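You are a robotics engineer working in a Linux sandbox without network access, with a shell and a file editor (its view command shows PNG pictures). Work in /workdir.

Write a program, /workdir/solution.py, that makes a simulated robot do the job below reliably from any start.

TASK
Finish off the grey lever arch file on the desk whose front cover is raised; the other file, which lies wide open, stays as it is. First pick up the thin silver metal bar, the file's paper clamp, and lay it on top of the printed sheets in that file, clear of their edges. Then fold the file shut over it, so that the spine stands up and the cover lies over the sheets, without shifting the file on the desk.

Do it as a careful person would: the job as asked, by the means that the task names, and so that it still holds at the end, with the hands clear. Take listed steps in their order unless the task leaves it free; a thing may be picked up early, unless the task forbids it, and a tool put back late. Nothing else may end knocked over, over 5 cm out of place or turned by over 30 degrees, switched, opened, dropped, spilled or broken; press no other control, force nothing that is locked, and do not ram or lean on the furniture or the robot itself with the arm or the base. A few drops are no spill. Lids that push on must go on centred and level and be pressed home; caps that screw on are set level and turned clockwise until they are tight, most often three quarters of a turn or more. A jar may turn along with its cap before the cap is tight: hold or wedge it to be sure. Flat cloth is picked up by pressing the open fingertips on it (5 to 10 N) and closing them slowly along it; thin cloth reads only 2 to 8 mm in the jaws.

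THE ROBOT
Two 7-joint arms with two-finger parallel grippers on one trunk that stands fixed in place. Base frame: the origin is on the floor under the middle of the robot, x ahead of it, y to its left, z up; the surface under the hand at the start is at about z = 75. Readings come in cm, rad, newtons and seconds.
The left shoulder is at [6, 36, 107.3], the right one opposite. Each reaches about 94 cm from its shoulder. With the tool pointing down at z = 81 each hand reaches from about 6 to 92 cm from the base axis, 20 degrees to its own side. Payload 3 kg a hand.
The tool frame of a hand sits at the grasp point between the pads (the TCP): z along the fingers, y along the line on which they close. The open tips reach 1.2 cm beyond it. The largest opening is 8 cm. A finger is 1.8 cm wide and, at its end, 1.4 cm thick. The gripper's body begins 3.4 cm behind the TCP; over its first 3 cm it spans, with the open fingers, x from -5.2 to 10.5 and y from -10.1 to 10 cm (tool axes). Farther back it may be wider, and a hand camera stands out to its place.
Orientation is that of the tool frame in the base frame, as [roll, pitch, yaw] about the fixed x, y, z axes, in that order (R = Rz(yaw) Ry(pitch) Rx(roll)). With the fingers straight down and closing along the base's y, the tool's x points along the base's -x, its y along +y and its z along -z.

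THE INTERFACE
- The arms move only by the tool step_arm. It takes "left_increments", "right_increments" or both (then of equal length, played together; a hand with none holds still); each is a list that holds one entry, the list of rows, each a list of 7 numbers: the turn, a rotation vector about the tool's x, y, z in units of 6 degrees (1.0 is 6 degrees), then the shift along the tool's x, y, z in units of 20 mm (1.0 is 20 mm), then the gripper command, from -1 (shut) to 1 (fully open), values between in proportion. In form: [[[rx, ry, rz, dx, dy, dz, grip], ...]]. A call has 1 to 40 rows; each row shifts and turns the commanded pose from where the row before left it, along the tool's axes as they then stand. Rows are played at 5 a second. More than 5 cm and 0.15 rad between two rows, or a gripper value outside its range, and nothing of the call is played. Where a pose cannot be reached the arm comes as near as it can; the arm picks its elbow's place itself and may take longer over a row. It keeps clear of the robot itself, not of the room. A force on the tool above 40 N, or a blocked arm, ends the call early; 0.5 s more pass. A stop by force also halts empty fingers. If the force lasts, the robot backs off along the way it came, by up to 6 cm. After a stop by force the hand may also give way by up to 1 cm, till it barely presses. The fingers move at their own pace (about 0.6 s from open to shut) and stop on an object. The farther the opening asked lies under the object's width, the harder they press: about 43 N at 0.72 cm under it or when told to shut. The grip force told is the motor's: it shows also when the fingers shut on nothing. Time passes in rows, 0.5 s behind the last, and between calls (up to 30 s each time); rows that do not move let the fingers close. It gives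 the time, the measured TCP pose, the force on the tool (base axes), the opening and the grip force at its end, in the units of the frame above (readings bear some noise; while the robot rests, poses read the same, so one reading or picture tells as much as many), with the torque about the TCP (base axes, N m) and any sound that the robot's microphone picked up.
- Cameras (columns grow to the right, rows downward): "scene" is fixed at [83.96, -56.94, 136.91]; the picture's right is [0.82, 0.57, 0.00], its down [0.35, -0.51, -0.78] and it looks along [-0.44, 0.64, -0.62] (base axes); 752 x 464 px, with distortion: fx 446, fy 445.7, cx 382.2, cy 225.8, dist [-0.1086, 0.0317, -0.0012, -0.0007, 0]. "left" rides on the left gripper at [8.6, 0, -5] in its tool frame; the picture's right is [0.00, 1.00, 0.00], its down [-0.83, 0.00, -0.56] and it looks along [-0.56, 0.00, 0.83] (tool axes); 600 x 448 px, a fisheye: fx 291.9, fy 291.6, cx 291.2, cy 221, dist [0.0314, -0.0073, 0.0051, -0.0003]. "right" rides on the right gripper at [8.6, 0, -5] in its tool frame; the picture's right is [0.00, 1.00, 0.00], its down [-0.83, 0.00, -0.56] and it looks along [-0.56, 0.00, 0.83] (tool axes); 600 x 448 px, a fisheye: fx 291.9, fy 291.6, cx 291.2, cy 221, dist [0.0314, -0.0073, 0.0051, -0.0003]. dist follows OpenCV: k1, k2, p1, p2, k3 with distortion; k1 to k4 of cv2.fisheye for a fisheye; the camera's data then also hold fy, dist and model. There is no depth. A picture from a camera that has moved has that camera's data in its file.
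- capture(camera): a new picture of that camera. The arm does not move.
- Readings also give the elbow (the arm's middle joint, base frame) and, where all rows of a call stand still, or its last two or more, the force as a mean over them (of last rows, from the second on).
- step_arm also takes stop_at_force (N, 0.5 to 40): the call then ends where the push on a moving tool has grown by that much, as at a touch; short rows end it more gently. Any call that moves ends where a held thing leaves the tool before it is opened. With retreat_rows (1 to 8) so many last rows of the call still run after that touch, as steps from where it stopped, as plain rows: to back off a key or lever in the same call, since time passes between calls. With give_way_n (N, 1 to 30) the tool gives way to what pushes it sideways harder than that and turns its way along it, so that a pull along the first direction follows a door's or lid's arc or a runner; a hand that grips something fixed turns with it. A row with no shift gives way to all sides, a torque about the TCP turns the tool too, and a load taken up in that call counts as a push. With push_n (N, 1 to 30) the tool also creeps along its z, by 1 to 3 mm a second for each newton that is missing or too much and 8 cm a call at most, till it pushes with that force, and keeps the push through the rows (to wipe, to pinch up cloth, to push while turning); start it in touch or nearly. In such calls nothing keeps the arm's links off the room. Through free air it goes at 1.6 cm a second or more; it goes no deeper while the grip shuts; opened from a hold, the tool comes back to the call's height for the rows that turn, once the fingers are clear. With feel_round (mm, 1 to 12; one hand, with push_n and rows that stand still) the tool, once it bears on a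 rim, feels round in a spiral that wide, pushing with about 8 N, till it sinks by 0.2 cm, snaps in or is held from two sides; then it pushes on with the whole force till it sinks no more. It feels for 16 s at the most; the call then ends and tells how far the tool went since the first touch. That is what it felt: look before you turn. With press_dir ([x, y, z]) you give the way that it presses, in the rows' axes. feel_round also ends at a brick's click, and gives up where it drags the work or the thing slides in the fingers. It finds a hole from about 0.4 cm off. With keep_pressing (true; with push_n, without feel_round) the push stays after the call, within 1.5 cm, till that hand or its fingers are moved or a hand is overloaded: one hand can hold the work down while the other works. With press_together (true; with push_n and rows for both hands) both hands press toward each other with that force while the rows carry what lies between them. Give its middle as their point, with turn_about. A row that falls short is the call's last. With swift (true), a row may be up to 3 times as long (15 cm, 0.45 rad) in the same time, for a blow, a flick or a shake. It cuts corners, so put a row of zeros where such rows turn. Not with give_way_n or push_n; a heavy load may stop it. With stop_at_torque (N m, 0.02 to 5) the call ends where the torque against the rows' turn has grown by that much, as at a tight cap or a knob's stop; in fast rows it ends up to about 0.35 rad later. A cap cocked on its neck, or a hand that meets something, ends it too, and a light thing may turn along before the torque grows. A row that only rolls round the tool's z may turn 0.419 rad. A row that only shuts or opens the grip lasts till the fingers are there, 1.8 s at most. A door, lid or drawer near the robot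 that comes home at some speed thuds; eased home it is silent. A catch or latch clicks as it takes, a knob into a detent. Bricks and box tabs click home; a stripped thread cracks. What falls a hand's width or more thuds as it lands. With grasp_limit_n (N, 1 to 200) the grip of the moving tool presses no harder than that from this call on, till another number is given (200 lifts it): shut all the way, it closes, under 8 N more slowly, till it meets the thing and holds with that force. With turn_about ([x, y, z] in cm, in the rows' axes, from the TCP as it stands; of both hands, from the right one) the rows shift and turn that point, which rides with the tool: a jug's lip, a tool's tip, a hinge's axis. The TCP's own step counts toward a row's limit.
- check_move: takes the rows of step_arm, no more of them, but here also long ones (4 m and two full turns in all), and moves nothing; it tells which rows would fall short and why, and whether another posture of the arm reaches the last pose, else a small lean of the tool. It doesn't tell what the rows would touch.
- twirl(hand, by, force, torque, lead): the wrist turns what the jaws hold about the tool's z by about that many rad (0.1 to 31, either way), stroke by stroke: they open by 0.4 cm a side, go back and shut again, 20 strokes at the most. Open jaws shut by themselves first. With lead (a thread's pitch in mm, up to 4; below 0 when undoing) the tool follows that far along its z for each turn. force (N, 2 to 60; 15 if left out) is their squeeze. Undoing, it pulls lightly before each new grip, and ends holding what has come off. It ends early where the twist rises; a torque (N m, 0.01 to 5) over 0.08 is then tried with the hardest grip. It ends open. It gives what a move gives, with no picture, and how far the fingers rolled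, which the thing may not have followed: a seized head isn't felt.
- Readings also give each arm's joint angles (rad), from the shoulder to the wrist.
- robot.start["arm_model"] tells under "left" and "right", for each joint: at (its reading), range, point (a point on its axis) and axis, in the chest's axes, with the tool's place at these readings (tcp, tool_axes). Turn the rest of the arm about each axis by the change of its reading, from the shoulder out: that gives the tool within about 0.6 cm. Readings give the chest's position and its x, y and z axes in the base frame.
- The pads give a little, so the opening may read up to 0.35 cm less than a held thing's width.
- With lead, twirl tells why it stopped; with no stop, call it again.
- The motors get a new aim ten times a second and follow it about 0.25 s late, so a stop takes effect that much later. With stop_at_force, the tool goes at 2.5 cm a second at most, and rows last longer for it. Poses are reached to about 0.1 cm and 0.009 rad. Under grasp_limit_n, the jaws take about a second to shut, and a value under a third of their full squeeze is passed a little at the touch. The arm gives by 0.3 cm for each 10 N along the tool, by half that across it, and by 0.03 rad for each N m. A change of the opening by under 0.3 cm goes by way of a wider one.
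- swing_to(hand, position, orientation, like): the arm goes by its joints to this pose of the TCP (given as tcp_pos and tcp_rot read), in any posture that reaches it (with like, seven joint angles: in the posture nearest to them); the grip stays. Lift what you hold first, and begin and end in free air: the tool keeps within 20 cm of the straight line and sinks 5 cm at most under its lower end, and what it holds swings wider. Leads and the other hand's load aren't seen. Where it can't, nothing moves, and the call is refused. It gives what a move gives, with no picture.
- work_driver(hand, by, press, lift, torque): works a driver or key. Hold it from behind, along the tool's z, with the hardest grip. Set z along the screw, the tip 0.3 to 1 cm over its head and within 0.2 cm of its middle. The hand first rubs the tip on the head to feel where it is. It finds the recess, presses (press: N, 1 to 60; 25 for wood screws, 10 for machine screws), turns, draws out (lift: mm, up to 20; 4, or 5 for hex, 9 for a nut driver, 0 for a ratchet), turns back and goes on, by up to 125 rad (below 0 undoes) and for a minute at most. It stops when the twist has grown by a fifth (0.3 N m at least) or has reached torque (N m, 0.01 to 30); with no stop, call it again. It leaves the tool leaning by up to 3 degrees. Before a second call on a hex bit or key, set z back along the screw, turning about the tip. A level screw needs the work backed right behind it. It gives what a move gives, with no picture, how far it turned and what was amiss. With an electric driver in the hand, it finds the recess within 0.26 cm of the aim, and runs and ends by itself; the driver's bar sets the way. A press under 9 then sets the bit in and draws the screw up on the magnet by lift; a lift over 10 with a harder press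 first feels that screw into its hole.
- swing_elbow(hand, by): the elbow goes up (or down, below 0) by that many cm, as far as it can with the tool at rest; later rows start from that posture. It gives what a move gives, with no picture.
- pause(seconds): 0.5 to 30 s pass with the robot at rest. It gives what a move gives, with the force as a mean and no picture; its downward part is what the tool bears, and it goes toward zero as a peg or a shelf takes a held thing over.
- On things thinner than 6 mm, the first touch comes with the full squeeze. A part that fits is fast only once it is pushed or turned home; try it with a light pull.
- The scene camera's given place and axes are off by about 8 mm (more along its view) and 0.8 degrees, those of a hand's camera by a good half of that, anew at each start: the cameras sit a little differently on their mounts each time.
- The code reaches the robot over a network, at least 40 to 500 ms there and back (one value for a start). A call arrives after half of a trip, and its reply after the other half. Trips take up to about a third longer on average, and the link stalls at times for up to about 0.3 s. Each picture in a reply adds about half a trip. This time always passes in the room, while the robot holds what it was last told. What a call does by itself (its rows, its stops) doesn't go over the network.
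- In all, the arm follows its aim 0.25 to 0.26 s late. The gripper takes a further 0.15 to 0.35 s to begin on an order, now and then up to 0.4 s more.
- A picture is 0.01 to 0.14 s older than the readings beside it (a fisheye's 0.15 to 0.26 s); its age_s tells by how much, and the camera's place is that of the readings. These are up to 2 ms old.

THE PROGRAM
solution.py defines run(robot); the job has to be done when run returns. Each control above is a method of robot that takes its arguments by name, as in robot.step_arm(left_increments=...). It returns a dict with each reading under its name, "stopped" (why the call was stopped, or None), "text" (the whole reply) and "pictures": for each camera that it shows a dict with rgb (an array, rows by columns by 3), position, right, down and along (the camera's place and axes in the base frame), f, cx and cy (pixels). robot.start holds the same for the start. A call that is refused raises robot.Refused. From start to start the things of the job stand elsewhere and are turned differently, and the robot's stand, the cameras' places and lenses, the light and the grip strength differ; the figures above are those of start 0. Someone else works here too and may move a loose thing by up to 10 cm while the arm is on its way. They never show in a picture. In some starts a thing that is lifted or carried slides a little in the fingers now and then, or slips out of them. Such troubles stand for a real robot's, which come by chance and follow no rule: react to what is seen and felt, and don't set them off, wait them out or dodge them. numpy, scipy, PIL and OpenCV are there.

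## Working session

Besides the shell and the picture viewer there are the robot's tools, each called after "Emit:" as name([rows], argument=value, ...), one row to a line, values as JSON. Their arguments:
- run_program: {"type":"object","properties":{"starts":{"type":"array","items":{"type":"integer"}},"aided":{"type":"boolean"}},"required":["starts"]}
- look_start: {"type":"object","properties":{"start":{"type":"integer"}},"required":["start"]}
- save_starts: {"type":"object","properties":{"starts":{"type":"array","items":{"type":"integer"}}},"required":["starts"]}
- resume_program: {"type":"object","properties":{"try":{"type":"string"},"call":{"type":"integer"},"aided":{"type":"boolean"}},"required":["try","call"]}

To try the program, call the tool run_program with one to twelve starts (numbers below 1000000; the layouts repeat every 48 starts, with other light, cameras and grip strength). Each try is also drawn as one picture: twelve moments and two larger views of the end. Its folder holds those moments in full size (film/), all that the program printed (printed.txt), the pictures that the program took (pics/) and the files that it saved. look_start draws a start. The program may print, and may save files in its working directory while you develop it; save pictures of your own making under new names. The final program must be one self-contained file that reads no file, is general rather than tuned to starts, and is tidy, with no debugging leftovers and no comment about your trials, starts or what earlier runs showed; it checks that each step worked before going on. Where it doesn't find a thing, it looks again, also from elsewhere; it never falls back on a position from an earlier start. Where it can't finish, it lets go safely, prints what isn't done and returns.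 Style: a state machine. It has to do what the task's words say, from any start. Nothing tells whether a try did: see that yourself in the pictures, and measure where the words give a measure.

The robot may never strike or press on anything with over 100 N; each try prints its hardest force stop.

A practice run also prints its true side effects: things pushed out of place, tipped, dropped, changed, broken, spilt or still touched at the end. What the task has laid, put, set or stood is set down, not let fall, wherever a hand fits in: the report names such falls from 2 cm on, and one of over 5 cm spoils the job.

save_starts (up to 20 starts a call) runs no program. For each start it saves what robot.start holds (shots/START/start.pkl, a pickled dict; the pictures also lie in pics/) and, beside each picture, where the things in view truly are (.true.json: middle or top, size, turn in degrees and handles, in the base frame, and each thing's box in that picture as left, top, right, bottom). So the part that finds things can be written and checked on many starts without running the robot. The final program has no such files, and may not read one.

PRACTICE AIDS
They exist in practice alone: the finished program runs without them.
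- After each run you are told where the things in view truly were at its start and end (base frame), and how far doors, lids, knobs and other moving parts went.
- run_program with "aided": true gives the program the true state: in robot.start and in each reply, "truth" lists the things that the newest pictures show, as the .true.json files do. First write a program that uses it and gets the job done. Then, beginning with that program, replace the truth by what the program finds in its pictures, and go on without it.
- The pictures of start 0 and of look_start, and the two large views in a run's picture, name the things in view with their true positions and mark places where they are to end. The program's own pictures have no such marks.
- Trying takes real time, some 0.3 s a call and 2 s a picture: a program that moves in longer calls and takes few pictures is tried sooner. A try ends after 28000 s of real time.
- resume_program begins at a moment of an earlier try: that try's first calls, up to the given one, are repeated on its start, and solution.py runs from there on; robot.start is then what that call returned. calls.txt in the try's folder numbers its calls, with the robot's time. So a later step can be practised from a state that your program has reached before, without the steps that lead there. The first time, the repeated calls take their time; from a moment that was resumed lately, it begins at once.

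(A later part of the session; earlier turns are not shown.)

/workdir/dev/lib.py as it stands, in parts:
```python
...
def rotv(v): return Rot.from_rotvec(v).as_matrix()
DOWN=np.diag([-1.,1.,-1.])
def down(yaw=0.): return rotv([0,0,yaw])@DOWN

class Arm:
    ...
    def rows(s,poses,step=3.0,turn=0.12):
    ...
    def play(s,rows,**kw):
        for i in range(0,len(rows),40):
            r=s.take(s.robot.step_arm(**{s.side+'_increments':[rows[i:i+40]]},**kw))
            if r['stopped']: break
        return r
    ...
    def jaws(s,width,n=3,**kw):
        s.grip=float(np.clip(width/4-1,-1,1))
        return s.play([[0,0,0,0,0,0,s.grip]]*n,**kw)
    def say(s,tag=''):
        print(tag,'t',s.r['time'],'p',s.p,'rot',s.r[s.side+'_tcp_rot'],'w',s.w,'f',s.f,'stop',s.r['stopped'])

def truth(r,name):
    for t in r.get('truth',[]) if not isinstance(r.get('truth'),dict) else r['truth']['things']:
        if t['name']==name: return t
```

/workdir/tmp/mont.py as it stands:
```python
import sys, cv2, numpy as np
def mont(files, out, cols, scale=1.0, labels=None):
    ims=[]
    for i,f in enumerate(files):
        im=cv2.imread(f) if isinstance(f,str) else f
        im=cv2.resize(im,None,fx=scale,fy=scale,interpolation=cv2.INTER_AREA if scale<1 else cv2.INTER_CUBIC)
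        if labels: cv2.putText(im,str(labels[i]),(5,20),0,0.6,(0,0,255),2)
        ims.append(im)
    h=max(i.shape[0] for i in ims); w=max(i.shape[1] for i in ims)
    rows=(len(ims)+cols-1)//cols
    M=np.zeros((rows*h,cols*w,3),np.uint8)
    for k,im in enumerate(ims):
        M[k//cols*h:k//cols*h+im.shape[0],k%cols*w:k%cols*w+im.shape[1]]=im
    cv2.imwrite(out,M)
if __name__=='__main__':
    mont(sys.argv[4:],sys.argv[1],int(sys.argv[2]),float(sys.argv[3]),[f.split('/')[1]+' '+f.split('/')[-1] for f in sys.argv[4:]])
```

View /workdir/tmp/m1.png

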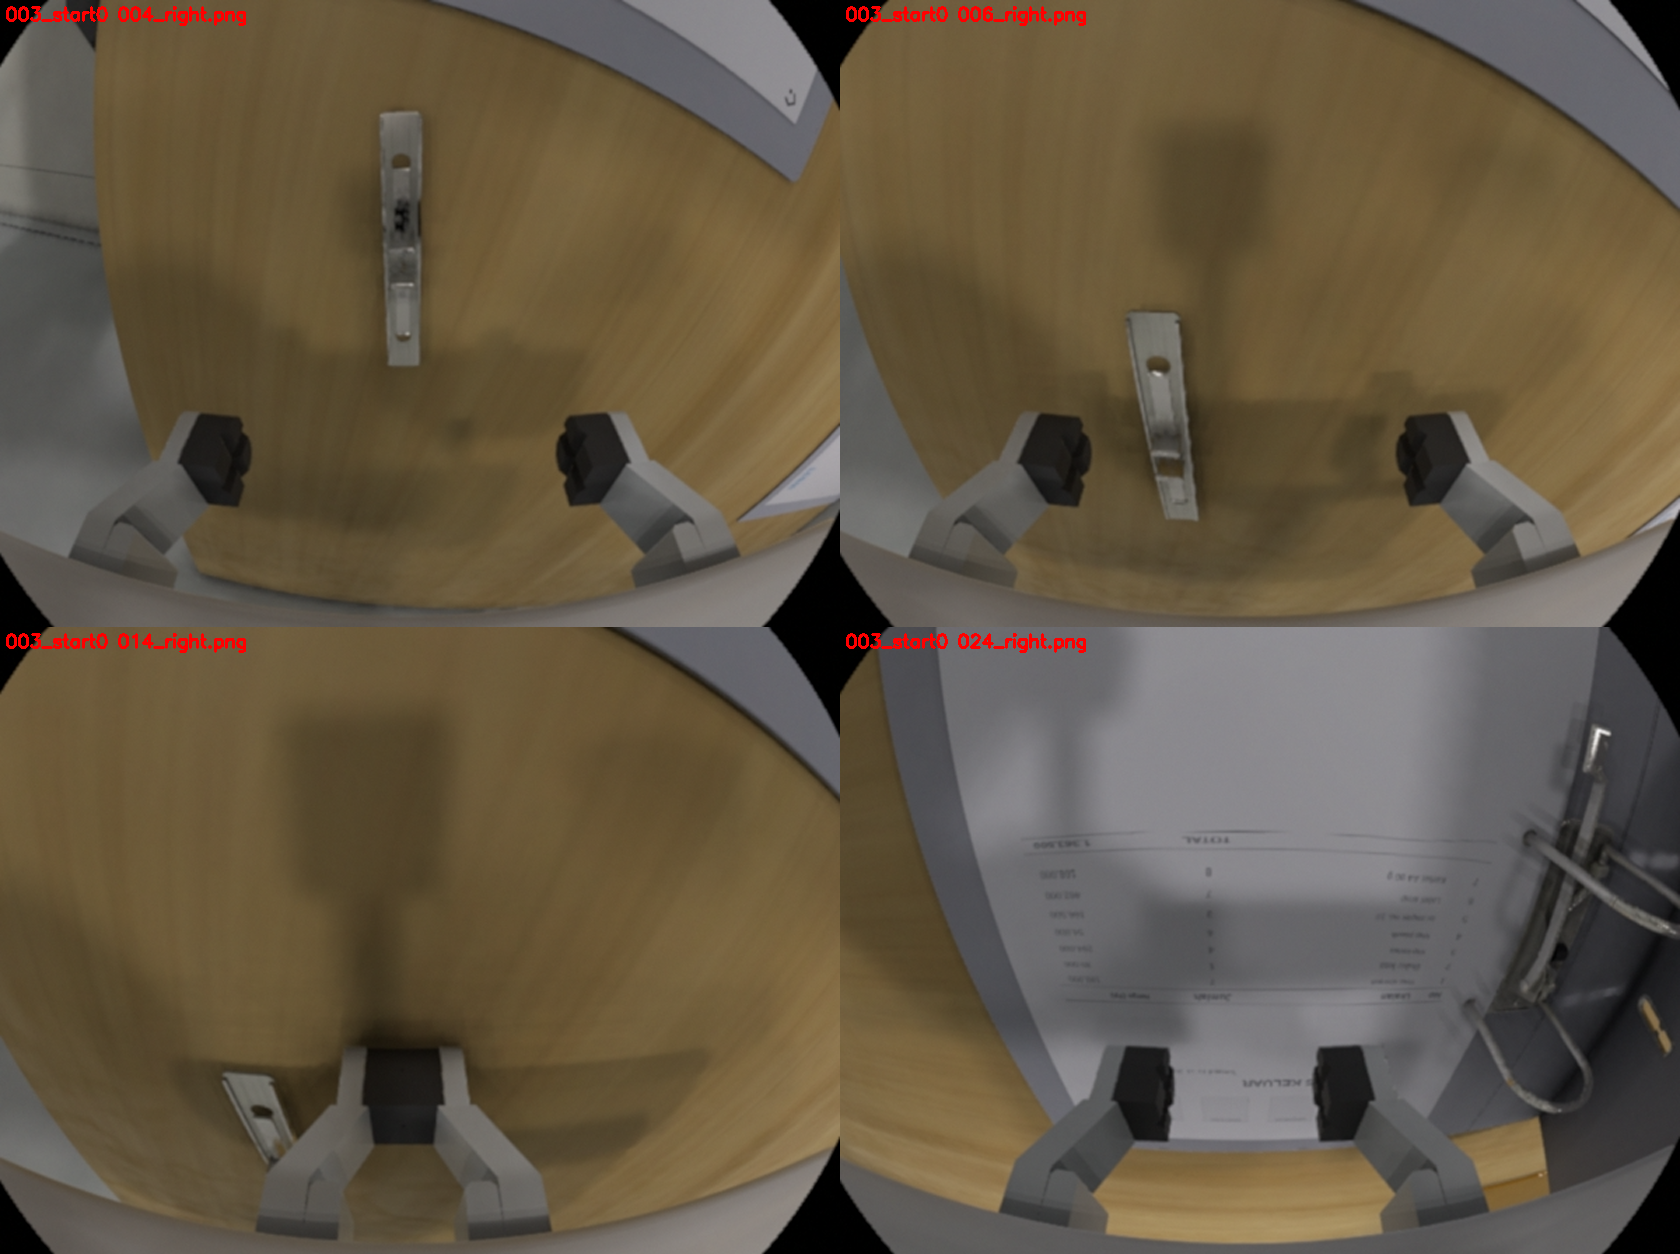

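```bash
cd /workdir; cat > dev/e2.py <<'E'
def tilt(th): return rotv([th,0,0])@DOWN
def run(robot):
    A=Arm(robot,'right'); L=Arm(robot,'left')
    L.go([45,48,112])
    r=robot.start
    for z in (85,79,78.5):
        b=truth(r,'paper compressor bar'); c=np.array(b['centre']); yaw=np.radians(b['yaw'])
        ax=np.array([-np.sin(yaw),np.cos(yaw),0])
        if ax[0]<0: ax=-ax
        R=down(np.arctan2(ax[1],ax[0]))
        A.grip=0
        A.go([*c[:2],z],R); A.say()
        r=robot.capture(camera='right')
    r=A.go([*c[:2],75.5],R,step=0.3,stop_at_force=3); A.say('touch')
    robot.capture(camera='right')
    A.go(A.p+[0,0,0.08]); A.say()
    r=A.jaws(0,4); A.say('shut')
    robot.capture(camera='right')
    A.go(A.p+[0,0,1.7],step=1); A.say()
    r=robot.capture(camera='right'); print(truth(r,'paper compressor bar'))
    g=truth(robot.start,'voucher file posts')['top']
    A.go([g[0],g[1]-1,A.p[2]],DOWN,step=2); A.say()
    r=robot.capture(camera='right'); print(truth(r,'paper compressor bar'))
    r=A.go([g[0],g[1]-1,75.5],DOWN,step=0.3,stop_at_force=3); A.say('set')
    A.jaws(3.5); A.say()
    A.go(A.p+[0,0,8]); A.say()
    r=robot.capture(camera='right'); print(truth(r,'paper compressor bar'))
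    A.go(A.p+[0,-5,22]); A.say()
    r=robot.capture(camera='right'); print(truth(r,'paper compressor bar'))
    P1=np.array(truth(robot.start,'voucher file spine')['pivot'])
    def edge(s):
        a=np.radians(s); b=a+np.radians(108)
        return P1+7*np.array([0,np.cos(a),np.sin(a)])+28*np.array([0,np.cos(b),np.sin(b)])
    def pose(s,th,w,side,depth):
        R=tilt(np.radians(th))
        return edge(s)+R[:,2]*(depth-1.2)+R[:,1]*side*w/2,R
    def rep(tag):
        r=robot.capture(camera='scene'); s=truth(r,'voucher file spine'); c=truth(r,'voucher file cover'); f=truth(r,'voucher file')
        print(tag,'spine',s and s['now'],'cover',c and (c['now'],c['handles']),'file',f and (f['centre'],f['yaw']),'p',A.p,'f',A.r.get('right_mean force'),A.r['stopped'])
    def go(ps):
        A.play(A.rows([ps],step=0.8)+[[0,0,0,0,0,0,A.grip]]*3)
    A.grip=1
    A.go(*pose(0,18,8,0,-4)); robot.capture(camera='right')
    A.go(*pose(0,18,8,0,2.0),step=1); robot.capture(camera='right'); rep('in')
    A.jaws(2.0); robot.capture(camera='right'); rep('cage')
    for s in (4,8,12,16,20,26,32):
        go(pose(s,18+s*0.8,2,0,2.0)); rep(s)
    robot.capture(camera='right')
    for k in range(1,7):
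        w=2+k; A.grip=w/4-1
        go(pose(32,44,w,(w-1)/w,2.0))
    rep('opened'); robot.capture(camera='right')
    for s in (40,50,60,66,72,76,79,82):
        go(pose(s,44,8,1,2.0 if s<70 else 1.5)); rep(s)
    robot.capture(camera='right')
    for k in range(4):
        go((A.p+[0,-0.6,0],A.R)); rep('out')
    A.go(A.p+[0,-5,10]); rep('end')
E
cat dev/lib.py dev/e2.py > solution.py
```

```text
(no output)
```

Emit:
run_program(starts=[34], aided=true)

```text
start 34: the program ran to its end; ended at 89 s after 80 calls; force stops 0; side effects: none; picture: runs/004_start34/film.png
truly, at the start (base frame, cm): paper compressor bar middle [72.8, -28.4, 75.2], turned 3.0 degrees; voucher file posts top [62.0, 1.2, 75.3], turned -90.0 degrees; voucher file spine middle [62.4, 19.6, 75.1], turned to 0.0 degrees (shut 90.0, open 0.0); voucher file cover middle [62.0, 18.7, 88.7], turned to 108.0 degrees (shut 101.0, open 0.0); cash voucher middle [61.9, 2.2, 75.3], its own corners [[47.0, 11.7, 75.3], [47.1, -9.3, 75.3], [76.8, -9.2, 75.3], [76.7, 11.8, 75.3]], 100% lying open; cash voucher middle [62.2, 2.3, 75.3], its own corners [[47.5, 12.0, 75.3], [47.2, -9.0, 75.3], [76.9, -9.4, 75.3], [77.2, 11.6, 75.3]], 100% lying open; cash voucher middle [62.5, 2.0, 75.4], its own corners [[47.9, 11.7, 75.3], [47.6, -9.3, 75.3], [77.3, -9.7, 75.3], [77.6, 11.3, 75.3]], 100% lying open; voucher file middle [62.0, 1.9, 77.6], turned -90.0 degrees; voucher file arches middle [62.0, 13.6, 78.7], turned to -0.0 degrees (shut 0.0, open 25.0); voucher file lever middle [58.9, 12.1, 76.8], turned to -0.0 degrees (shut 0.0, open 68.0); compressor bar far jaw middle [72.7, -27.4, 75.6], slid to 0.06 (shut 0.0, open -0.2); compressor bar near jaw middle [72.8, -29.5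, 75.6], slid to 0.06 (shut 0.0, open -0.2)
truly, at the end (base frame, cm): paper compressor bar middle [61.9, -0.9, 75.6], turned 89.0 degrees; voucher file spine middle [62.4, 15.6, 78.6], turned to 78.0 degrees (shut 90.0, open 0.0); voucher file cover middle [61.9, 2.1, 81.6], turned to 103.5 degrees (shut 101.0, open 0.0); compressor bar near jaw middle [63.0, -0.9, 75.9], slid to 0.06 (shut 0.0, open -0.2); compressor bar far jaw middle [60.9, -0.9, 75.9], slid to 0.06 (shut 0.0, open -0.2); cash voucher middle [62.5, 0.9, 75.4], its own corners [[47.9, 10.7, 75.3], [47.6, -10.3, 75.3], [77.2, -10.8, 75.3], [77.6, 10.2, 75.3]], 100% lying open; cash voucher middle [61.9, 1.1, 75.3], its own corners [[47.0, 10.5, 75.3], [47.0, -10.5, 75.3], [76.7, -10.4, 75.3], [76.7, 10.6, 75.3]], 100% lying open; cash voucher middle [62.1, 1.2, 75.3], its own corners [[47.5, 10.9, 75.3], [47.1, -10.1, 75.3], [76.8, -10.6, 75.3], [77.2, 10.4, 75.3]], 100% lying open; voucher file middle [61.9, 0.8, 77.6], turned -90.0 degrees
truly, parts that move: voucher file spine turns from 90 (shut) to 0 (open) degrees: 0 at the start, 0 to 78 on the way, 78 at the end; voucher file cover turns from 101 (shut) to 0 (open) degrees: 108 at the start, 103.5 to 108 on the way, 103.5 at the end; voucher file arches turns from 0 (shut) to 25 (open) degrees: -0 at the start, -0 to -0 on the way, -0 at the end; voucher file lever turns from 0 (shut) to 68 (open) degrees: -0 at the start, -0 to -0 on the way, -0 at the end; compressor bar far jaw slides from 0 (shut) to -2 (open) mm: 0.6 at the start, 0.6 to 0.6 on the way, 0.6 at the end; compressor bar near jaw slides from 0 (shut) to -2 (open) mm: 0.6 at the start, 0.6 to 0.6 on the way, 0.6 at the end; top desk pedestal drawer slides from 0 (shut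) to 455 (open) mm: 0 at the start, 0 to 0 on the way, 0 at the end; middle desk pedestal drawer slides from 0 (shut) to 455 (open) mm: 0 at the start, 0 to 0 on the way, 0 at the end
2 spine 9.9 cover (108.0, [[62.0, 9.9, 100.9]]) file ([62.0, 1.9, 77.6], -90.0) p [ 61.95   9.36 100.07] f [0.18, -0.03, -0.08] None
16 spine 14.3 cover (108.0, [[62.0, 8.0, 100.4]]) file ([62.0, 1.9, 77.6], -90.0) p [62.05  7.59 99.46] f [0.28, -0.3, -0.12] None
20 spine 21.9 cover (108.0, [[62.0, 4.7, 99.1]]) file ([62.0, 1.9, 77.6], -90.0) p [61.88  5.86 98.92] f [-0.23, 0.17, -0.39] None
26 spine 28.0 cover (108.0, [[62.0, 2.2, 97.7]]) file ([62.0, 1.9, 77.6], -90.0) p [62.12  3.4  97.69] f [-0.11, 0.09, -0.2] None
32 spine 33.9 cover (108.0, [[62.0, 0.0, 96.2]]) file ([62.0, 1.9, 77.6], -90.0) p [61.99  1.27 96.13] f [0.05, 0.03, -0.49] None
opened spine 32.7 cover (108.0, [[62.0, 0.4, 96.5]]) file ([62.0, 1.9, 77.6], -90.0) p [61.99  3.65 98.69] f [-0.15, -0.02, -0.04] None
40 spine 39.6 cover (108.0, [[62.0, -2.0, 94.5]]) file ([62.0, 1.9, 77.6], -90.0) p [61.94  1.16 96.69] f [-0.21, -0.03, -0.69] None
50 spine 49.6 cover (108.0, [[62.0, -5.2, 91.0]]) file ([62.0, 1.9, 77.6], -90.0) p [62.09 -1.76 93.16] f [-0.17, -0.19, -0.06] None
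60 spine 60.2 cover (108.0, [[62.0, -7.7, 86.8]]) file ([62.0, 1.9, 77.6], -90.0) p [61.96 -4.47 89.07] f [0.25, -0.41, -0.82] None
66 spine 65.9 cover (108.0, [[62.0, -8.8, 84.4]]) file ([62.0, 1.9, 77.6], -90.0) p [62.   -5.51 86.62] f [-0.15, 0.34, -0.76] None
72 spine 70.6 cover (107.7, [[62.0, -9.4, 82.5]]) file ([62.0, 1.9, 77.6], -90.0) p [61.96 -6.55 84.38] f [-0.08, -0.06, -0.17] None
76 spine 70.6 cover (107.7, [[62.0, -9.4, 82.5]]) file ([62.0, 1.9, 77.6], -90.0) p [61.99 -7.12 82.54] f [-0.19, -0.03, 0.17] None
79 spine 70.6 cover (107.7, [[62.0, -9.4, 82.5]]) file ([62.0, 1.9, 77.6], -90.0) p [62.02 -7.26 81.15] f [0.12, 0.12, 0.09] None
82 spine 71.2 cover (107.6, [[62.0, -9.5, 82.3]]) file ([62.0, 1.9, 77.6], -90.0) p [62.08 -7.29 80.36] f [-0.73, 0.94, 15.19] None
out spine 72.1 cover (107.0, [[62.0, -9.6, 82.2]]) file ([62.0, 1.9, 77.6], -90.0) p [62.09 -7.84 80.3 ] f [-0.25, 2.02, 13.16] None
out spine 77.4 cover (103.8, [[62.0, -10.3, 81.3]]) file ([62.0, 1.9, 77.6], -90.0) p [62.03 -8.55 79.88] f [0.84, 1.51, 3.56] None
out spine 77.6 cover (103.7, [[61.9, -10.8, 81.3]]) file ([61.9, 1.4, 77.6], -90.0) p [61.98 -9.11 79.81] f [-0.55, 1.96, 6.14] None
out spine 77.8 cover (103.6, [[61.9, -11.4, 81.2]]) file ([62.0, 0.8, 77.6], -90.0) p [61.97 -9.67 79.82] f [-0.02, 2.26, 6.23] None
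end spine 78.0 cover (103.5, [[61.9, -11.5, 81.2]]) file ([61.9, 0.8, 77.6], -90.0) p [ 62.01 -14.89  89.72] f None None
```

```bash
cd /workdir; d=runs/004_start34; head -24 $d/printed.txt | cut -c1-220; ls $d/pics/*.png | xargs -n1 basename | tr '\n' ' '; ls $d/film
```

```text
 t 5.5 p [ 72.66 -28.41  85.03] rot [-3.138, -0.004, 1.621] w 3.98 f [-0.3  0.1  0.4] stop None
 t 7.1 p [ 72.83 -28.36  78.95] rot [3.136, 0.007, 1.625] w 3.98 f [ 0.2 -0.5  0.2] stop None
 t 8.2 p [ 72.86 -28.36  78.51] rot [-3.136, -0.002, 1.625] w 3.98 f [ 0.3  0.2 -0.1] stop None
touch t 11.2 p [ 72.91 -28.44  76.25] rot [3.138, -0.002, 1.625] w 3.98 f [0.  0.5 0.7] stop stopped in row 10 (right hand): the force on the tool changed by as much as was asked; the commanded pose now lies on the row's
 t 12.4 p [ 72.94 -28.46  76.35] rot [3.138, -0.002, 1.625] w 3.98 f [ 0.5 -0.9  0.6] stop None
shut t 14.5 p [ 72.93 -28.46  76.35] rot [3.138, -0.002, 1.625] w 1.39 f [0.5 0.3 0.3] stop None
 t 15.8 p [ 72.85 -28.55  78.01] rot [3.138, -0.002, 1.625] w 1.39 f [ 0.3 -0.4 -0.6] stop None
{'name': 'paper compressor bar', 'centre': [72.9, -28.5, 76.9], 'size': [1.5, 11.8, 0.5], 'yaw': 3.0, 'tilt': 0, 'foot_top_z': [76.7, 77.1]}
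 t 20.1 p [62.21  0.37 77.99] rot [3.141, 0.0, 3.138] w 1.39 f [ 0.5  0.3 -0.6] stop None
{'name': 'paper compressor bar', 'centre': [62.2, 0.4, 76.9], 'size': [1.5, 11.8, 0.5], 'yaw': 90.0, 'tilt': 0, 'foot_top_z': [76.7, 77.1]}
set t 22.5 p [62.06  0.24 76.63] rot [3.14, 0.0, 3.136] w 1.39 f [-0.3 -0.7  1.9] stop stopped in row 7 (right hand): the force on the tool changed by as much as was asked; the commanded pose now lies on the row's line, 
 t 24.1 p [62.06  0.24 76.64] rot [3.14, 0.0, 3.136] w 3.51 f [-0.3 -0.1  0.4] stop None
 t 25.4 p [61.98  0.16 84.52] rot [3.14, 0.0, 3.136] w 3.51 f [ 0.3 -0.4 -0.3] stop None
{'name': 'paper compressor bar', 'centre': [62.0, 0.2, 75.6], 'size': [1.5, 11.8, 0.5], 'yaw': 90.0, 'tilt': 0, 'foot_top_z': [75.3, 75.8]}
 t 28.0 p [ 62.08  -4.66 106.61] rot [3.14, 0.0, 3.136] w 3.51 f [ 0.5  0.3 -0.4] stop None
{'name': 'paper compressor bar', 'centre': [62.0, 0.2, 75.6], 'size': [1.5, 11.8, 0.5], 'yaw': 90.0, 'tilt': 0, 'foot_top_z': [75.3, 75.8]}
in spine 0.0 cover (108.0, [[62.0, 14.4, 101.6]]) file ([62.0, 1.9, 77.6], -90.0) p [ 61.99  14.57 100.87] f None None
cage spine 0.0 cover (108.0, [[62.0, 14.4, 101.6]]) file ([62.0, 1.9, 77.6], -90.0) p [ 62.01  14.55 100.85] f [-0.14, -0.1, 0.06] None
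4 spine 2.0 cover (108.0, [[62.0, 13.5, 101.5]]) file ([62.0, 1.9, 77.6], -90.0) p [ 62.    12.88 100.71] f [-0.3, 0.02, 0.35] None
8 spine 5.9 cover (108.0, [[62.0, 11.7, 101.3]]) file ([62.0, 1.9, 77.6], -90.0) p [ 61.99  11.12 100.55] f [0.19, 0.01, 0.1] None
12 spine 9.9 cover (108.0, [[62.0, 9.9, 100.9]]) file ([62.0, 1.9, 77.6], -90.0) p [ 61.95   9.36 100.07] f [0.18, -0.03, -0.08] None
16 spine 14.3 cover (108.0, [[62.0, 8.0, 100.4]]) file ([62.0, 1.9, 77.6], -90.0) p [62.05  7.59 99.46] f [0.28, -0.3, -0.12] None
20 spine 21.9 cover (108.0, [[62.0, 4.7, 99.1]]) file ([62.0, 1.9, 77.6], -90.0) p [61.88  5.86 98.92] f [-0.23, 0.17, -0.39] None
26 spine 28.0 cover (108.0, [[62.0, 2.2, 97.7]]) file ([62.0, 1.9, 77.6], -90.0) p [62.12  3.4  97.69] f [-0.11, 0.09, -0.2] None
000_left.png 000_right.png 000_scene.png 004_right.png 006_right.png 008_right.png 011_right.png 014_right.png 016_right.png 019_right.png 024_right.png 026_right.png 028_right.png 031_right.png 032_scene.png 034_right.png 035_scene.png 037_scene.png 039_scene.png 041_scene.png 043_scene.png 045_scene.png 047_scene.png 049_scene.png 050_right.png 058_scene.png 059_right.png 061_scene.png 063_scene.png 065_scene.png 067_scene.png 069_scene.png 071_scene.png 073_scene.png 075_scene.png 076_right.png 078_scene.png 080_scene.png 082_scene.png 084_scene.png 086_scene.png 00_0s.png
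01_20s.png
02_32s.png
03_37s.png
04_44s.png
05_51s.png
06_60s.png
07_69s.png
08_76s.png
09_82s.png
10_85s.png
11_89s.png
```

View /workdir/runs/004_start34/film.png

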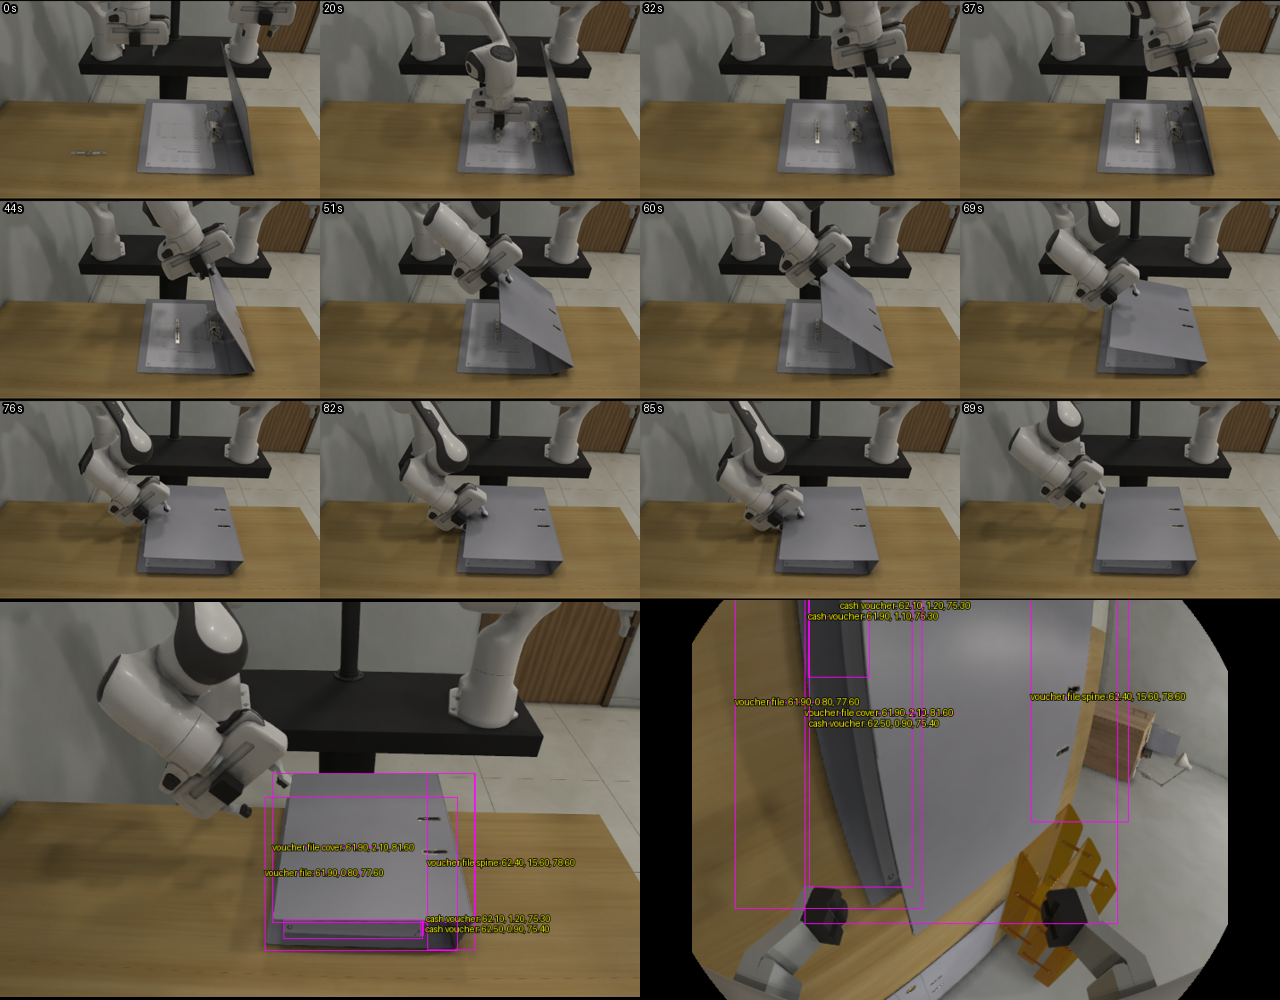

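```bash
cd /workdir; python - <<'E'
import cv2,sys
sys.path.insert(0,'tmp')
from mont import mont
d='runs/004_start34/pics/'
ims=[cv2.convertScaleAbs(cv2.imread(d+f'{n}_scene.png')[170:420,400:650],alpha=1.5) for n in ('063','067','069','080','086')]
ims.append(cv2.convertScaleAbs(cv2.imread(d+'035_scene.png')[170:420,400:650],alpha=1.5))
mont(ims,'tmp/m1.png',3,2.4)
mont([d+f'{n}_right.png' for n in ('016','024','026','028','034','076')],'tmp/m2.png',3,1.0)
E
```

```text
(no output)
```

View /workdir/tmp/m1.png

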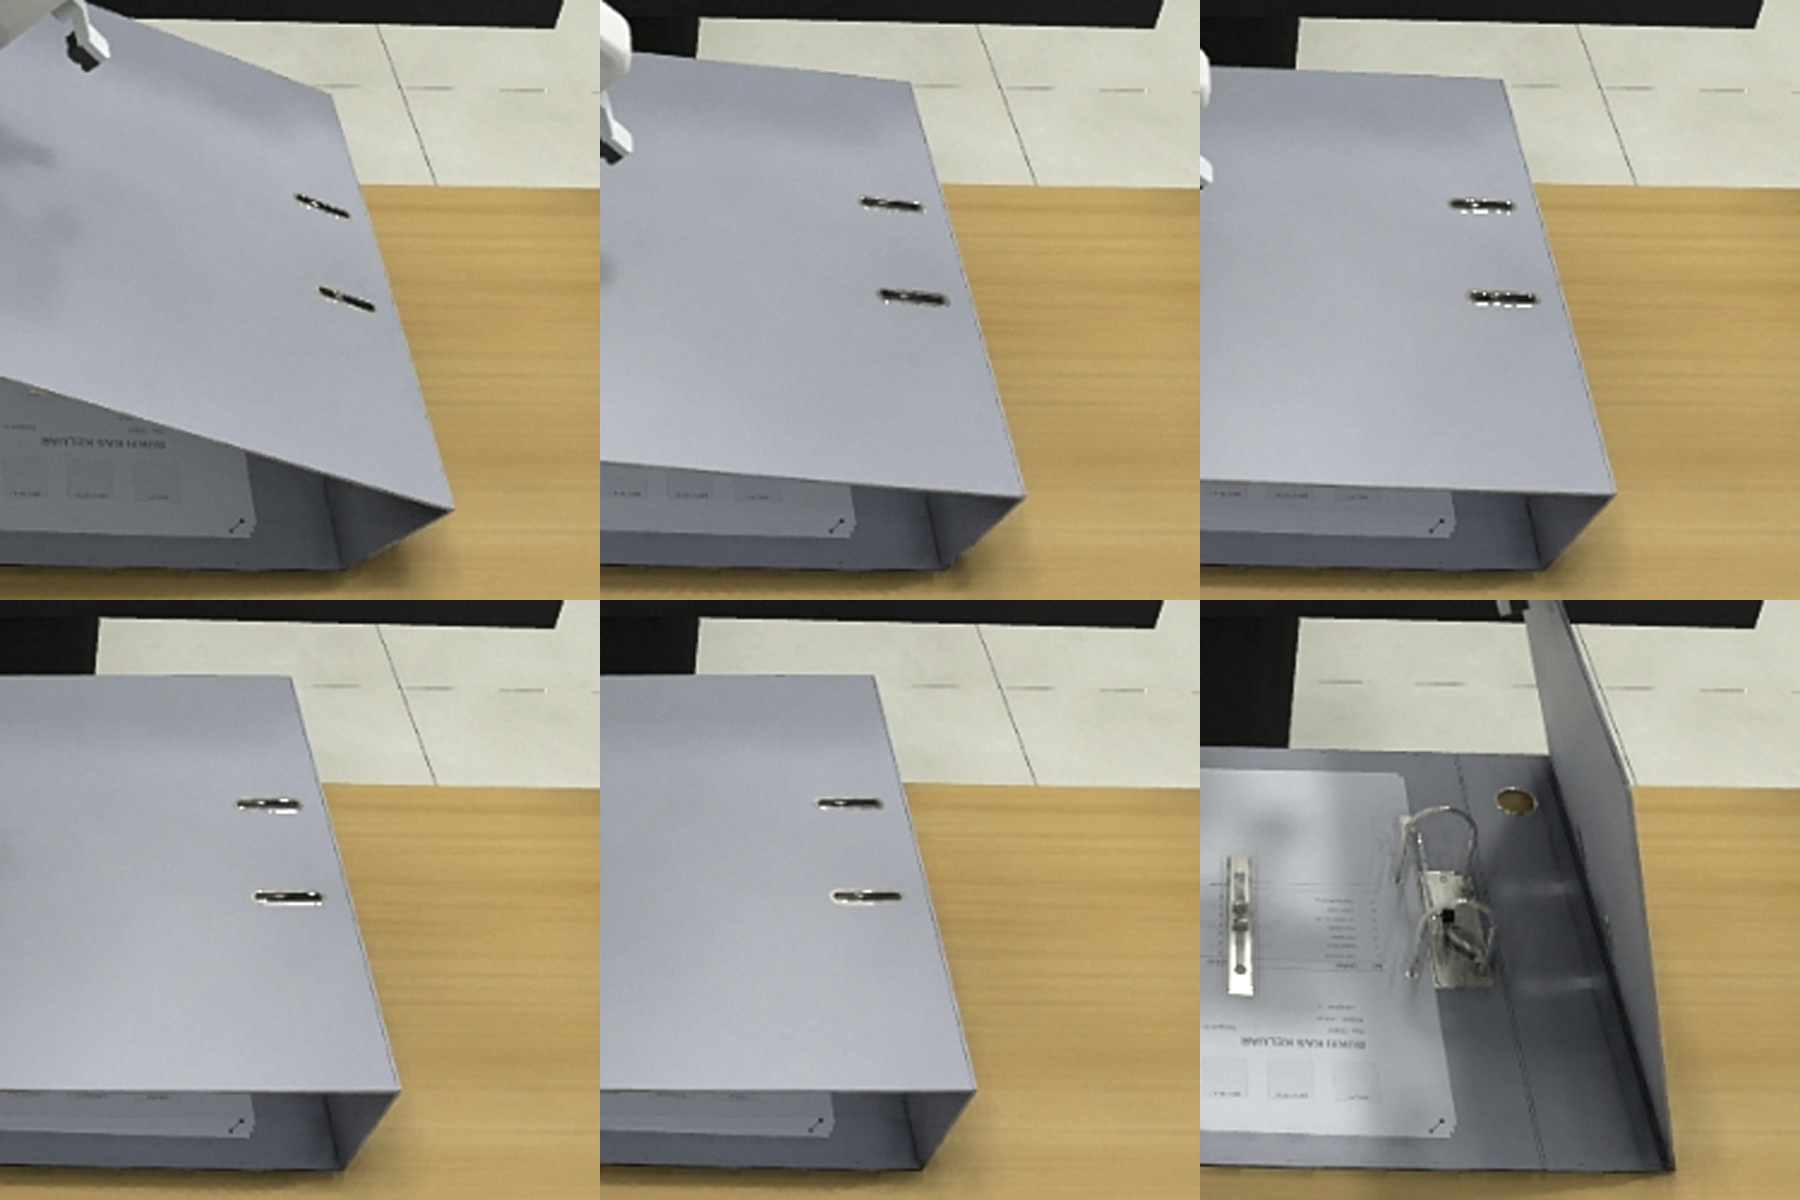

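View /workdir/tmp/m2.png

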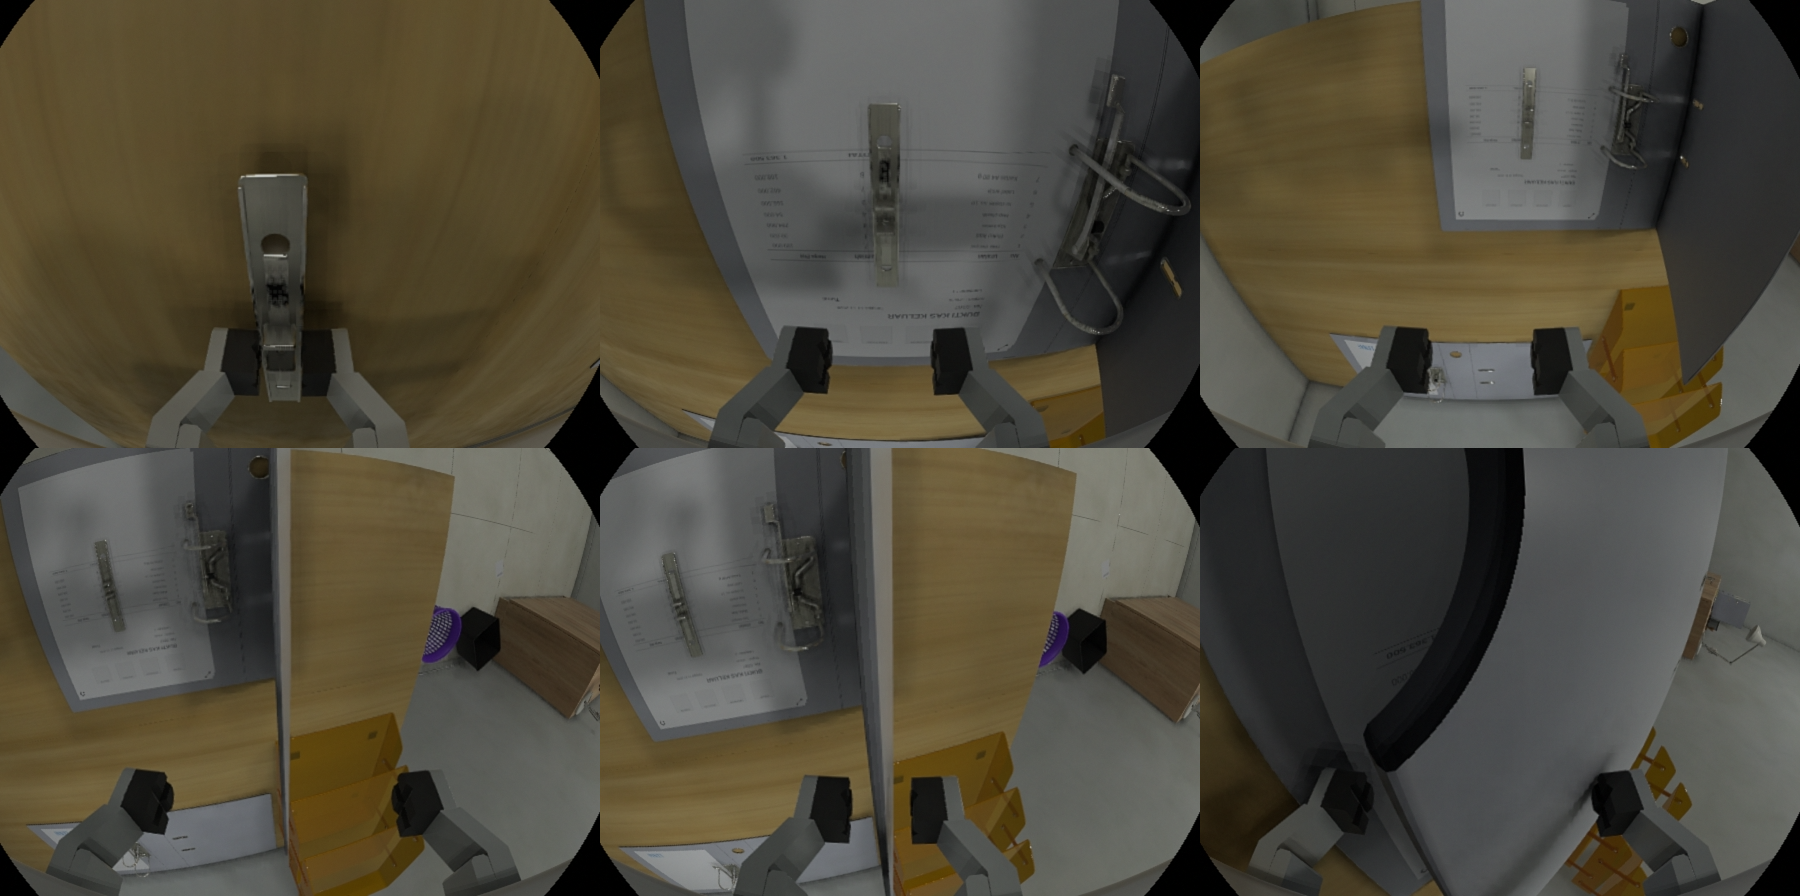

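```bash
cd /workdir; sed -n 18,26p runs/004_start34/calls.txt; cat > dev/e3.py <<'E'
def tilt(th): return rotv([th,0,0])@DOWN
def run(robot):
    A=Arm(robot,'right'); L=Arm(robot,'left')
    P1=np.array([62,16.1,75.1]); gx=-3
    def edge(s,a):
        s=np.radians(s); b=np.radians(a)
        return P1+[gx,0,0]+7*np.array([0,np.cos(s),np.sin(s)])+28*np.array([0,np.cos(b),np.sin(b)])
    def pose(s,a,th,off,depth):
        R=tilt(np.radians(th))
        return edge(s,a)+R[:,2]*(depth-1.2)+R[:,1]*off,R
    def rep(tag):
        r=robot.capture(camera='scene'); s=truth(r,'voucher file spine'); c=truth(r,'voucher file cover'); f=truth(r,'voucher file')
        print(tag,'sp',s and s['now'],'co',c and (c['now'],c['handles'][0][1:]),'file',f and (f['centre'][:2],f['yaw']),'p',A.p,'w',A.w,'f',A.r.get('right_mean force'),A.r['stopped'], [l for l in A.r['text'].split('\n') if 'ound' in l or 'hear' in l])
    def go(*ps,**kw):
        A.play(A.rows(ps,step=1.2,turn=0.06)+[[0,0,0,0,0,0,A.grip]]*3,**kw)
    A.grip=1
    A.go(*pose(0,108,18,0,-4))
    A.go(*pose(0,108,18,0,2.0),step=1); rep('in')
    A.jaws(1.0); A.jaws(0,grasp_limit_n=8); rep('pinch')
    for s,a in ((10,116),(25,128),(45,142),(65,154),(80,163),(88,167),(91,168)):
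        go(pose(s,a,a-90,0,2.0)); rep((s,a))
    print(A.r['right_joint angles'],A.r['right_elbow'])
    robot.capture(camera='right')
    rows=[]
    for k in range(1,9):
        w=k; A.grip=w/4-1
        go(pose(91,168,76,(w-0.25)/2,2.0))
    rep('opened'); robot.capture(camera='right')
    for a,th in ((174,76),(178,76),(181,72),(184,66),(187,58),(190,50)):
        go(pose(91,a,th,3.9,2.0 if a<180 else 1.5)); rep(a)
    print(A.r['right_joint angles'],A.r['right_elbow'])
    for k in range(3):
        go((A.p+[0,-1,0],A.R)); rep('out')
    A.go(A.p+[0,-7,0]); A.go(A.p+[0,0,12]); rep('end')
E
cat dev/lib.py dev/e3.py > solution.py
```

```text
18 24.1 s step_arm
19 25.4 s step_arm
20 25.6 s capture
21 28.0 s step_arm
22 28.2 s capture
23 30.1 s step_arm
24 30.3 s capture
25 32.5 s step_arm
26 32.7 s capture
```

Emit:
resume_program(try="runs/004_start34", call=22, aided=true)

```text
start 34: the program ran to its end; ended at 88 s after 52 calls; force stops 0; side effects: near file was pushed out of place; voucher was pushed out of place; voucher was pushed out of place; picture: runs/005_start34/film.png
truly, at the start (base frame, cm): paper compressor bar middle [72.8, -28.4, 75.2], turned 3.0 degrees; voucher file posts top [62.0, 1.2, 75.3], turned -90.0 degrees; voucher file spine middle [62.4, 19.6, 75.1], turned to 0.0 degrees (shut 90.0, open 0.0); voucher file cover middle [62.0, 18.7, 88.7], turned to 108.0 degrees (shut 101.0, open 0.0); cash voucher middle [61.9, 2.2, 75.3], its own corners [[47.0, 11.7, 75.3], [47.1, -9.3, 75.3], [76.8, -9.2, 75.3], [76.7, 11.8, 75.3]], 100% lying open; cash voucher middle [62.2, 2.3, 75.3], its own corners [[47.5, 12.0, 75.3], [47.2, -9.0, 75.3], [76.9, -9.4, 75.3], [77.2, 11.6, 75.3]], 100% lying open; cash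 voucher middle [62.5, 2.0, 75.4], its own corners [[47.9, 11.7, 75.3], [47.6, -9.3, 75.3], [77.3, -9.7, 75.3], [77.6, 11.3, 75.3]], 100% lying open; voucher file middle [62.0, 1.9, 77.6], turned -90.0 degrees; voucher file arches middle [62.0, 13.6, 78.7], turned to -0.0 degrees (shut 0.0, open 25.0); voucher file lever middle [58.9, 12.1, 76.8], turned to -0.0 degrees (shut 0.0, open 68.0); compressor bar far jaw middle [72.7, -27.4, 75.6], slid to 0.06 (shut 0.0, open -0.2); compressor bar near jaw middle [72.8, -29.5, 75.6], slid to 0.06 (shut 0.0, open -0.2)
truly, at the end (base frame, cm): paper compressor bar middle [61.7, -10.1, 75.6], turned 90.0 degrees; voucher file spine middle [61.7, 6.5, 78.5], turned to 75.7 degrees (shut 90.0, open 0.0); voucher file cover middle [61.7, -7.0, 81.8], turned to 104.7 degrees (shut 101.0, open 0.0); compressor bar far jaw middle [60.7, -10.1, 75.9], slid to 0.06 (shut 0.0, open -0.2); compressor bar near jaw middle [62.8, -10.1, 75.9], slid to 0.06 (shut 0.0, open -0.2); cash voucher middle [61.6, -8.3, 75.3], its own corners [[46.5, 0.8, 75.3], [47.1, -20.2, 75.3], [76.8, -19.3, 75.3], [76.2, 1.7, 75.3]], 100% lying open; cash voucher middle [62.2, -8.3, 75.4], its own corners [[47.3, 1.0, 75.3], [47.6, -20.0, 75.3], [77.3, -19.6, 75.3], [77.0, 1.3, 75.3]], 100% lying open; cash voucher middle [61.9, -8.1, 75.3], its own corners [[47.0, 1.3, 75.3], [47.2, -19.7, 75.3], [76.9, -19.4, 75.3], [76.6, 1.6, 75.3]], 100% lying open; voucher file middle [61.7, -8.6, 77.6], turned -88.0 degrees
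truly, parts that move: voucher file spine turns from 90 (shut) to 0 (open) degrees: 0 at the start, 0 to 83.9 on the way, 75.7 at the end; voucher file cover turns from 101 (shut) to 0 (open) degrees: 108 at the start, 83.8 to 108 on the way, 104.7 at the end; voucher file arches turns from 0 (shut) to 25 (open) degrees: -0 at the start, -0 to -0 on the way, -0 at the end; voucher file lever turns from 0 (shut) to 68 (open) degrees: -0 at the start, -0 to -0 on the way, -0 at the end; compressor bar far jaw slides from 0 (shut) to -2 (open) mm: 0.6 at the start, 0.6 to 0.6 on the way, 0.6 at the end; compressor bar near jaw slides from 0 (shut) to -2 (open) mm: 0.6 at the start, 0.6 to 0.6 on the way, 0.6 at the end; top desk pedestal drawer slides from 0 (shut) to 455 (open) mm: 0 at the start, 0 to 0 on the way, 0 at the end; middle desk pedestal drawer slides from 0 (shut) to 455 (open) mm: 0 at the start, 0 to 0 on the way, 0 at the end
 p [ 58.96  14.57 100.94] w 0.28 f [0.16, -0.14, 0.23] None []
(10, 116) sp 9.4 co (106.3, [10.8, 101.3]) file ([61.9, 1.8], -90.0) p [ 58.94  11.07 100.74] w 0.26 f [-0.18, 0.16, 0.2] None []
(25, 128) sp 22.1 co (105.2, [5.4, 99.9]) file ([61.9, 1.6], -90.0) p [58.89  5.81 99.36] w 0.26 f [0.21, 0.05, 0.27] None []
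(45, 142) sp 41.6 co (99.6, [-0.9, 97.2]) file ([62.1, 1.5], -90.0) p [59.05 -0.37 96.77] w 0.27 f [0.21, -0.08, -0.05] None ['heard: thud']
(65, 154) sp 62.1 co (91.2, [-6.1, 93.8]) file ([62.0, 1.3], -90.0) p [59.01 -5.57 93.49] w 0.27 f [-0.02, 0.06, 0.36] None []
(80, 163) sp 73.9 co (88.8, [-9.2, 90.1]) file ([62.1, 1.3], -90.0) p [59.08 -8.64 89.92] w 0.27 f [0.3, 0.34, 0.11] None []
(88, 167) sp 81.1 co (85.7, [-10.7, 88.3]) file ([62.0, 1.2], -90.0) p [ 58.89 -10.11  88.15] w 0.27 f [-0.31, 0.23, 0.21] None []
(91, 168) sp 83.8 co (83.9, [-11.2, 88.0]) file ([62.1, 1.1], -90.0) p [ 59.06 -10.63  87.84] w 0.27 f [0.07, -0.08, -0.07] None []
[-0.508, 0.705, 0.702, 2.098, 1.314, 0.972, -1.035] [30.64, -43.76, 127.34]
opened sp 80.0 co (87.9, [-10.8, 87.8]) file ([62.1, 1.1], -90.0) p [59.02 -9.71 91.48] w 7.96 f [-0.07, 0.3, -0.64] None []
174 sp 79.7 co (94.2, [-11.2, 85.0]) file ([62.1, 1.1], -90.0) p [ 59.04 -10.22  88.58] w 7.96 f [0.6, 0.06, -0.73] None []
178 sp 77.7 co (100.1, [-11.1, 83.0]) file ([62.1, 1.1], -90.0) p [ 59.04 -10.13  86.67] w 7.96 f [-0.01, 0.23, -0.86] None []
181 sp 79.6 co (101.2, [-11.4, 81.5]) file ([62.1, 1.1], -90.0) p [ 58.94 -10.64  85.23] w 7.96 f [-0.25, 0.02, -0.76] None []
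184 sp 81.1 co (102.4, [-11.5, 80.3]) file ([62.1, 1.1], -90.0) p [ 59.04 -10.1   83.7 ] w 7.96 f [-0.05, -0.17, -0.57] None []
187 sp 81.4 co (102.4, [-11.5, 80.2]) file ([62.1, 1.1], -90.0) p [58.88 -9.46 81.83] w 7.95 f [0.21, 0.14, -0.14] None []
190 sp 81.5 co (102.3, [-11.5, 80.2]) file ([62.1, 1.1], -90.0) p [59.08 -8.9  80.16] w 7.95 f [-0.52, 0.23, 3.5] None []
[-0.201, 0.691, 0.562, 2.066, 1.15, 0.553, -0.824] [31.91, -37.0, 127.27]
out sp 81.6 co (102.3, [-12.3, 80.1]) file ([62.1, 0.3], -90.0) p [59.12 -9.81 80.13] w 7.9 f [0.27, 1.62, 4.56] None []
out sp 81.6 co (102.3, [-13.3, 80.1]) file ([62.0, -0.7], -90.0) p [ 59.1  -10.83  80.15] w 7.9 f [0.22, 1.85, 5.2] None []
out sp 81.7 co (102.3, [-14.3, 80.1]) file ([61.9, -1.7], -90.0) p [ 59.03 -11.83  80.11] w 7.9 f [0.23, 1.3, 5.6] None []
end sp 75.7 co (104.7, [-20.5, 81.6]) file ([61.7, -8.6], -88.0) p [ 59.16 -18.72  91.97] w 7.99 f None None ['heard: thud, thud']
```

```bash
cd /workdir; d=runs/005_start34; head -3 $d/printed.txt; ls $d/film;  python tmp/mont.py tmp/m1.png 3 0.85 $d/film/0[3-9]* $d/film/1*
```

```text
in sp 0.0 co (108.0, [14.4, 101.6]) file ([62.0, 1.9], -90.0) p [ 58.94  14.58 100.93] w 8.01 f None None []
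pinch sp -0.0 co (108.0, [14.4, 101.6]) file ([62.0, 1.9], -90.0) p [ 58.96  14.57 100.94] w 0.28 f [0.16, -0.14, 0.23] None []
(10, 116) sp 9.4 co (106.3, [10.8, 101.3]) file ([61.9, 1.8], -90.0) p [ 58.94  11.07 100.74] w 0.26 f [-0.18, 0.16, 0.2] None []
00_0s.png
01_20s.png
02_32s.png
03_39s.png
04_45s.png
05_52s.png
06_59s.png
07_69s.png
08_73s.png
09_79s.png
10_83s.png
11_88s.png
```

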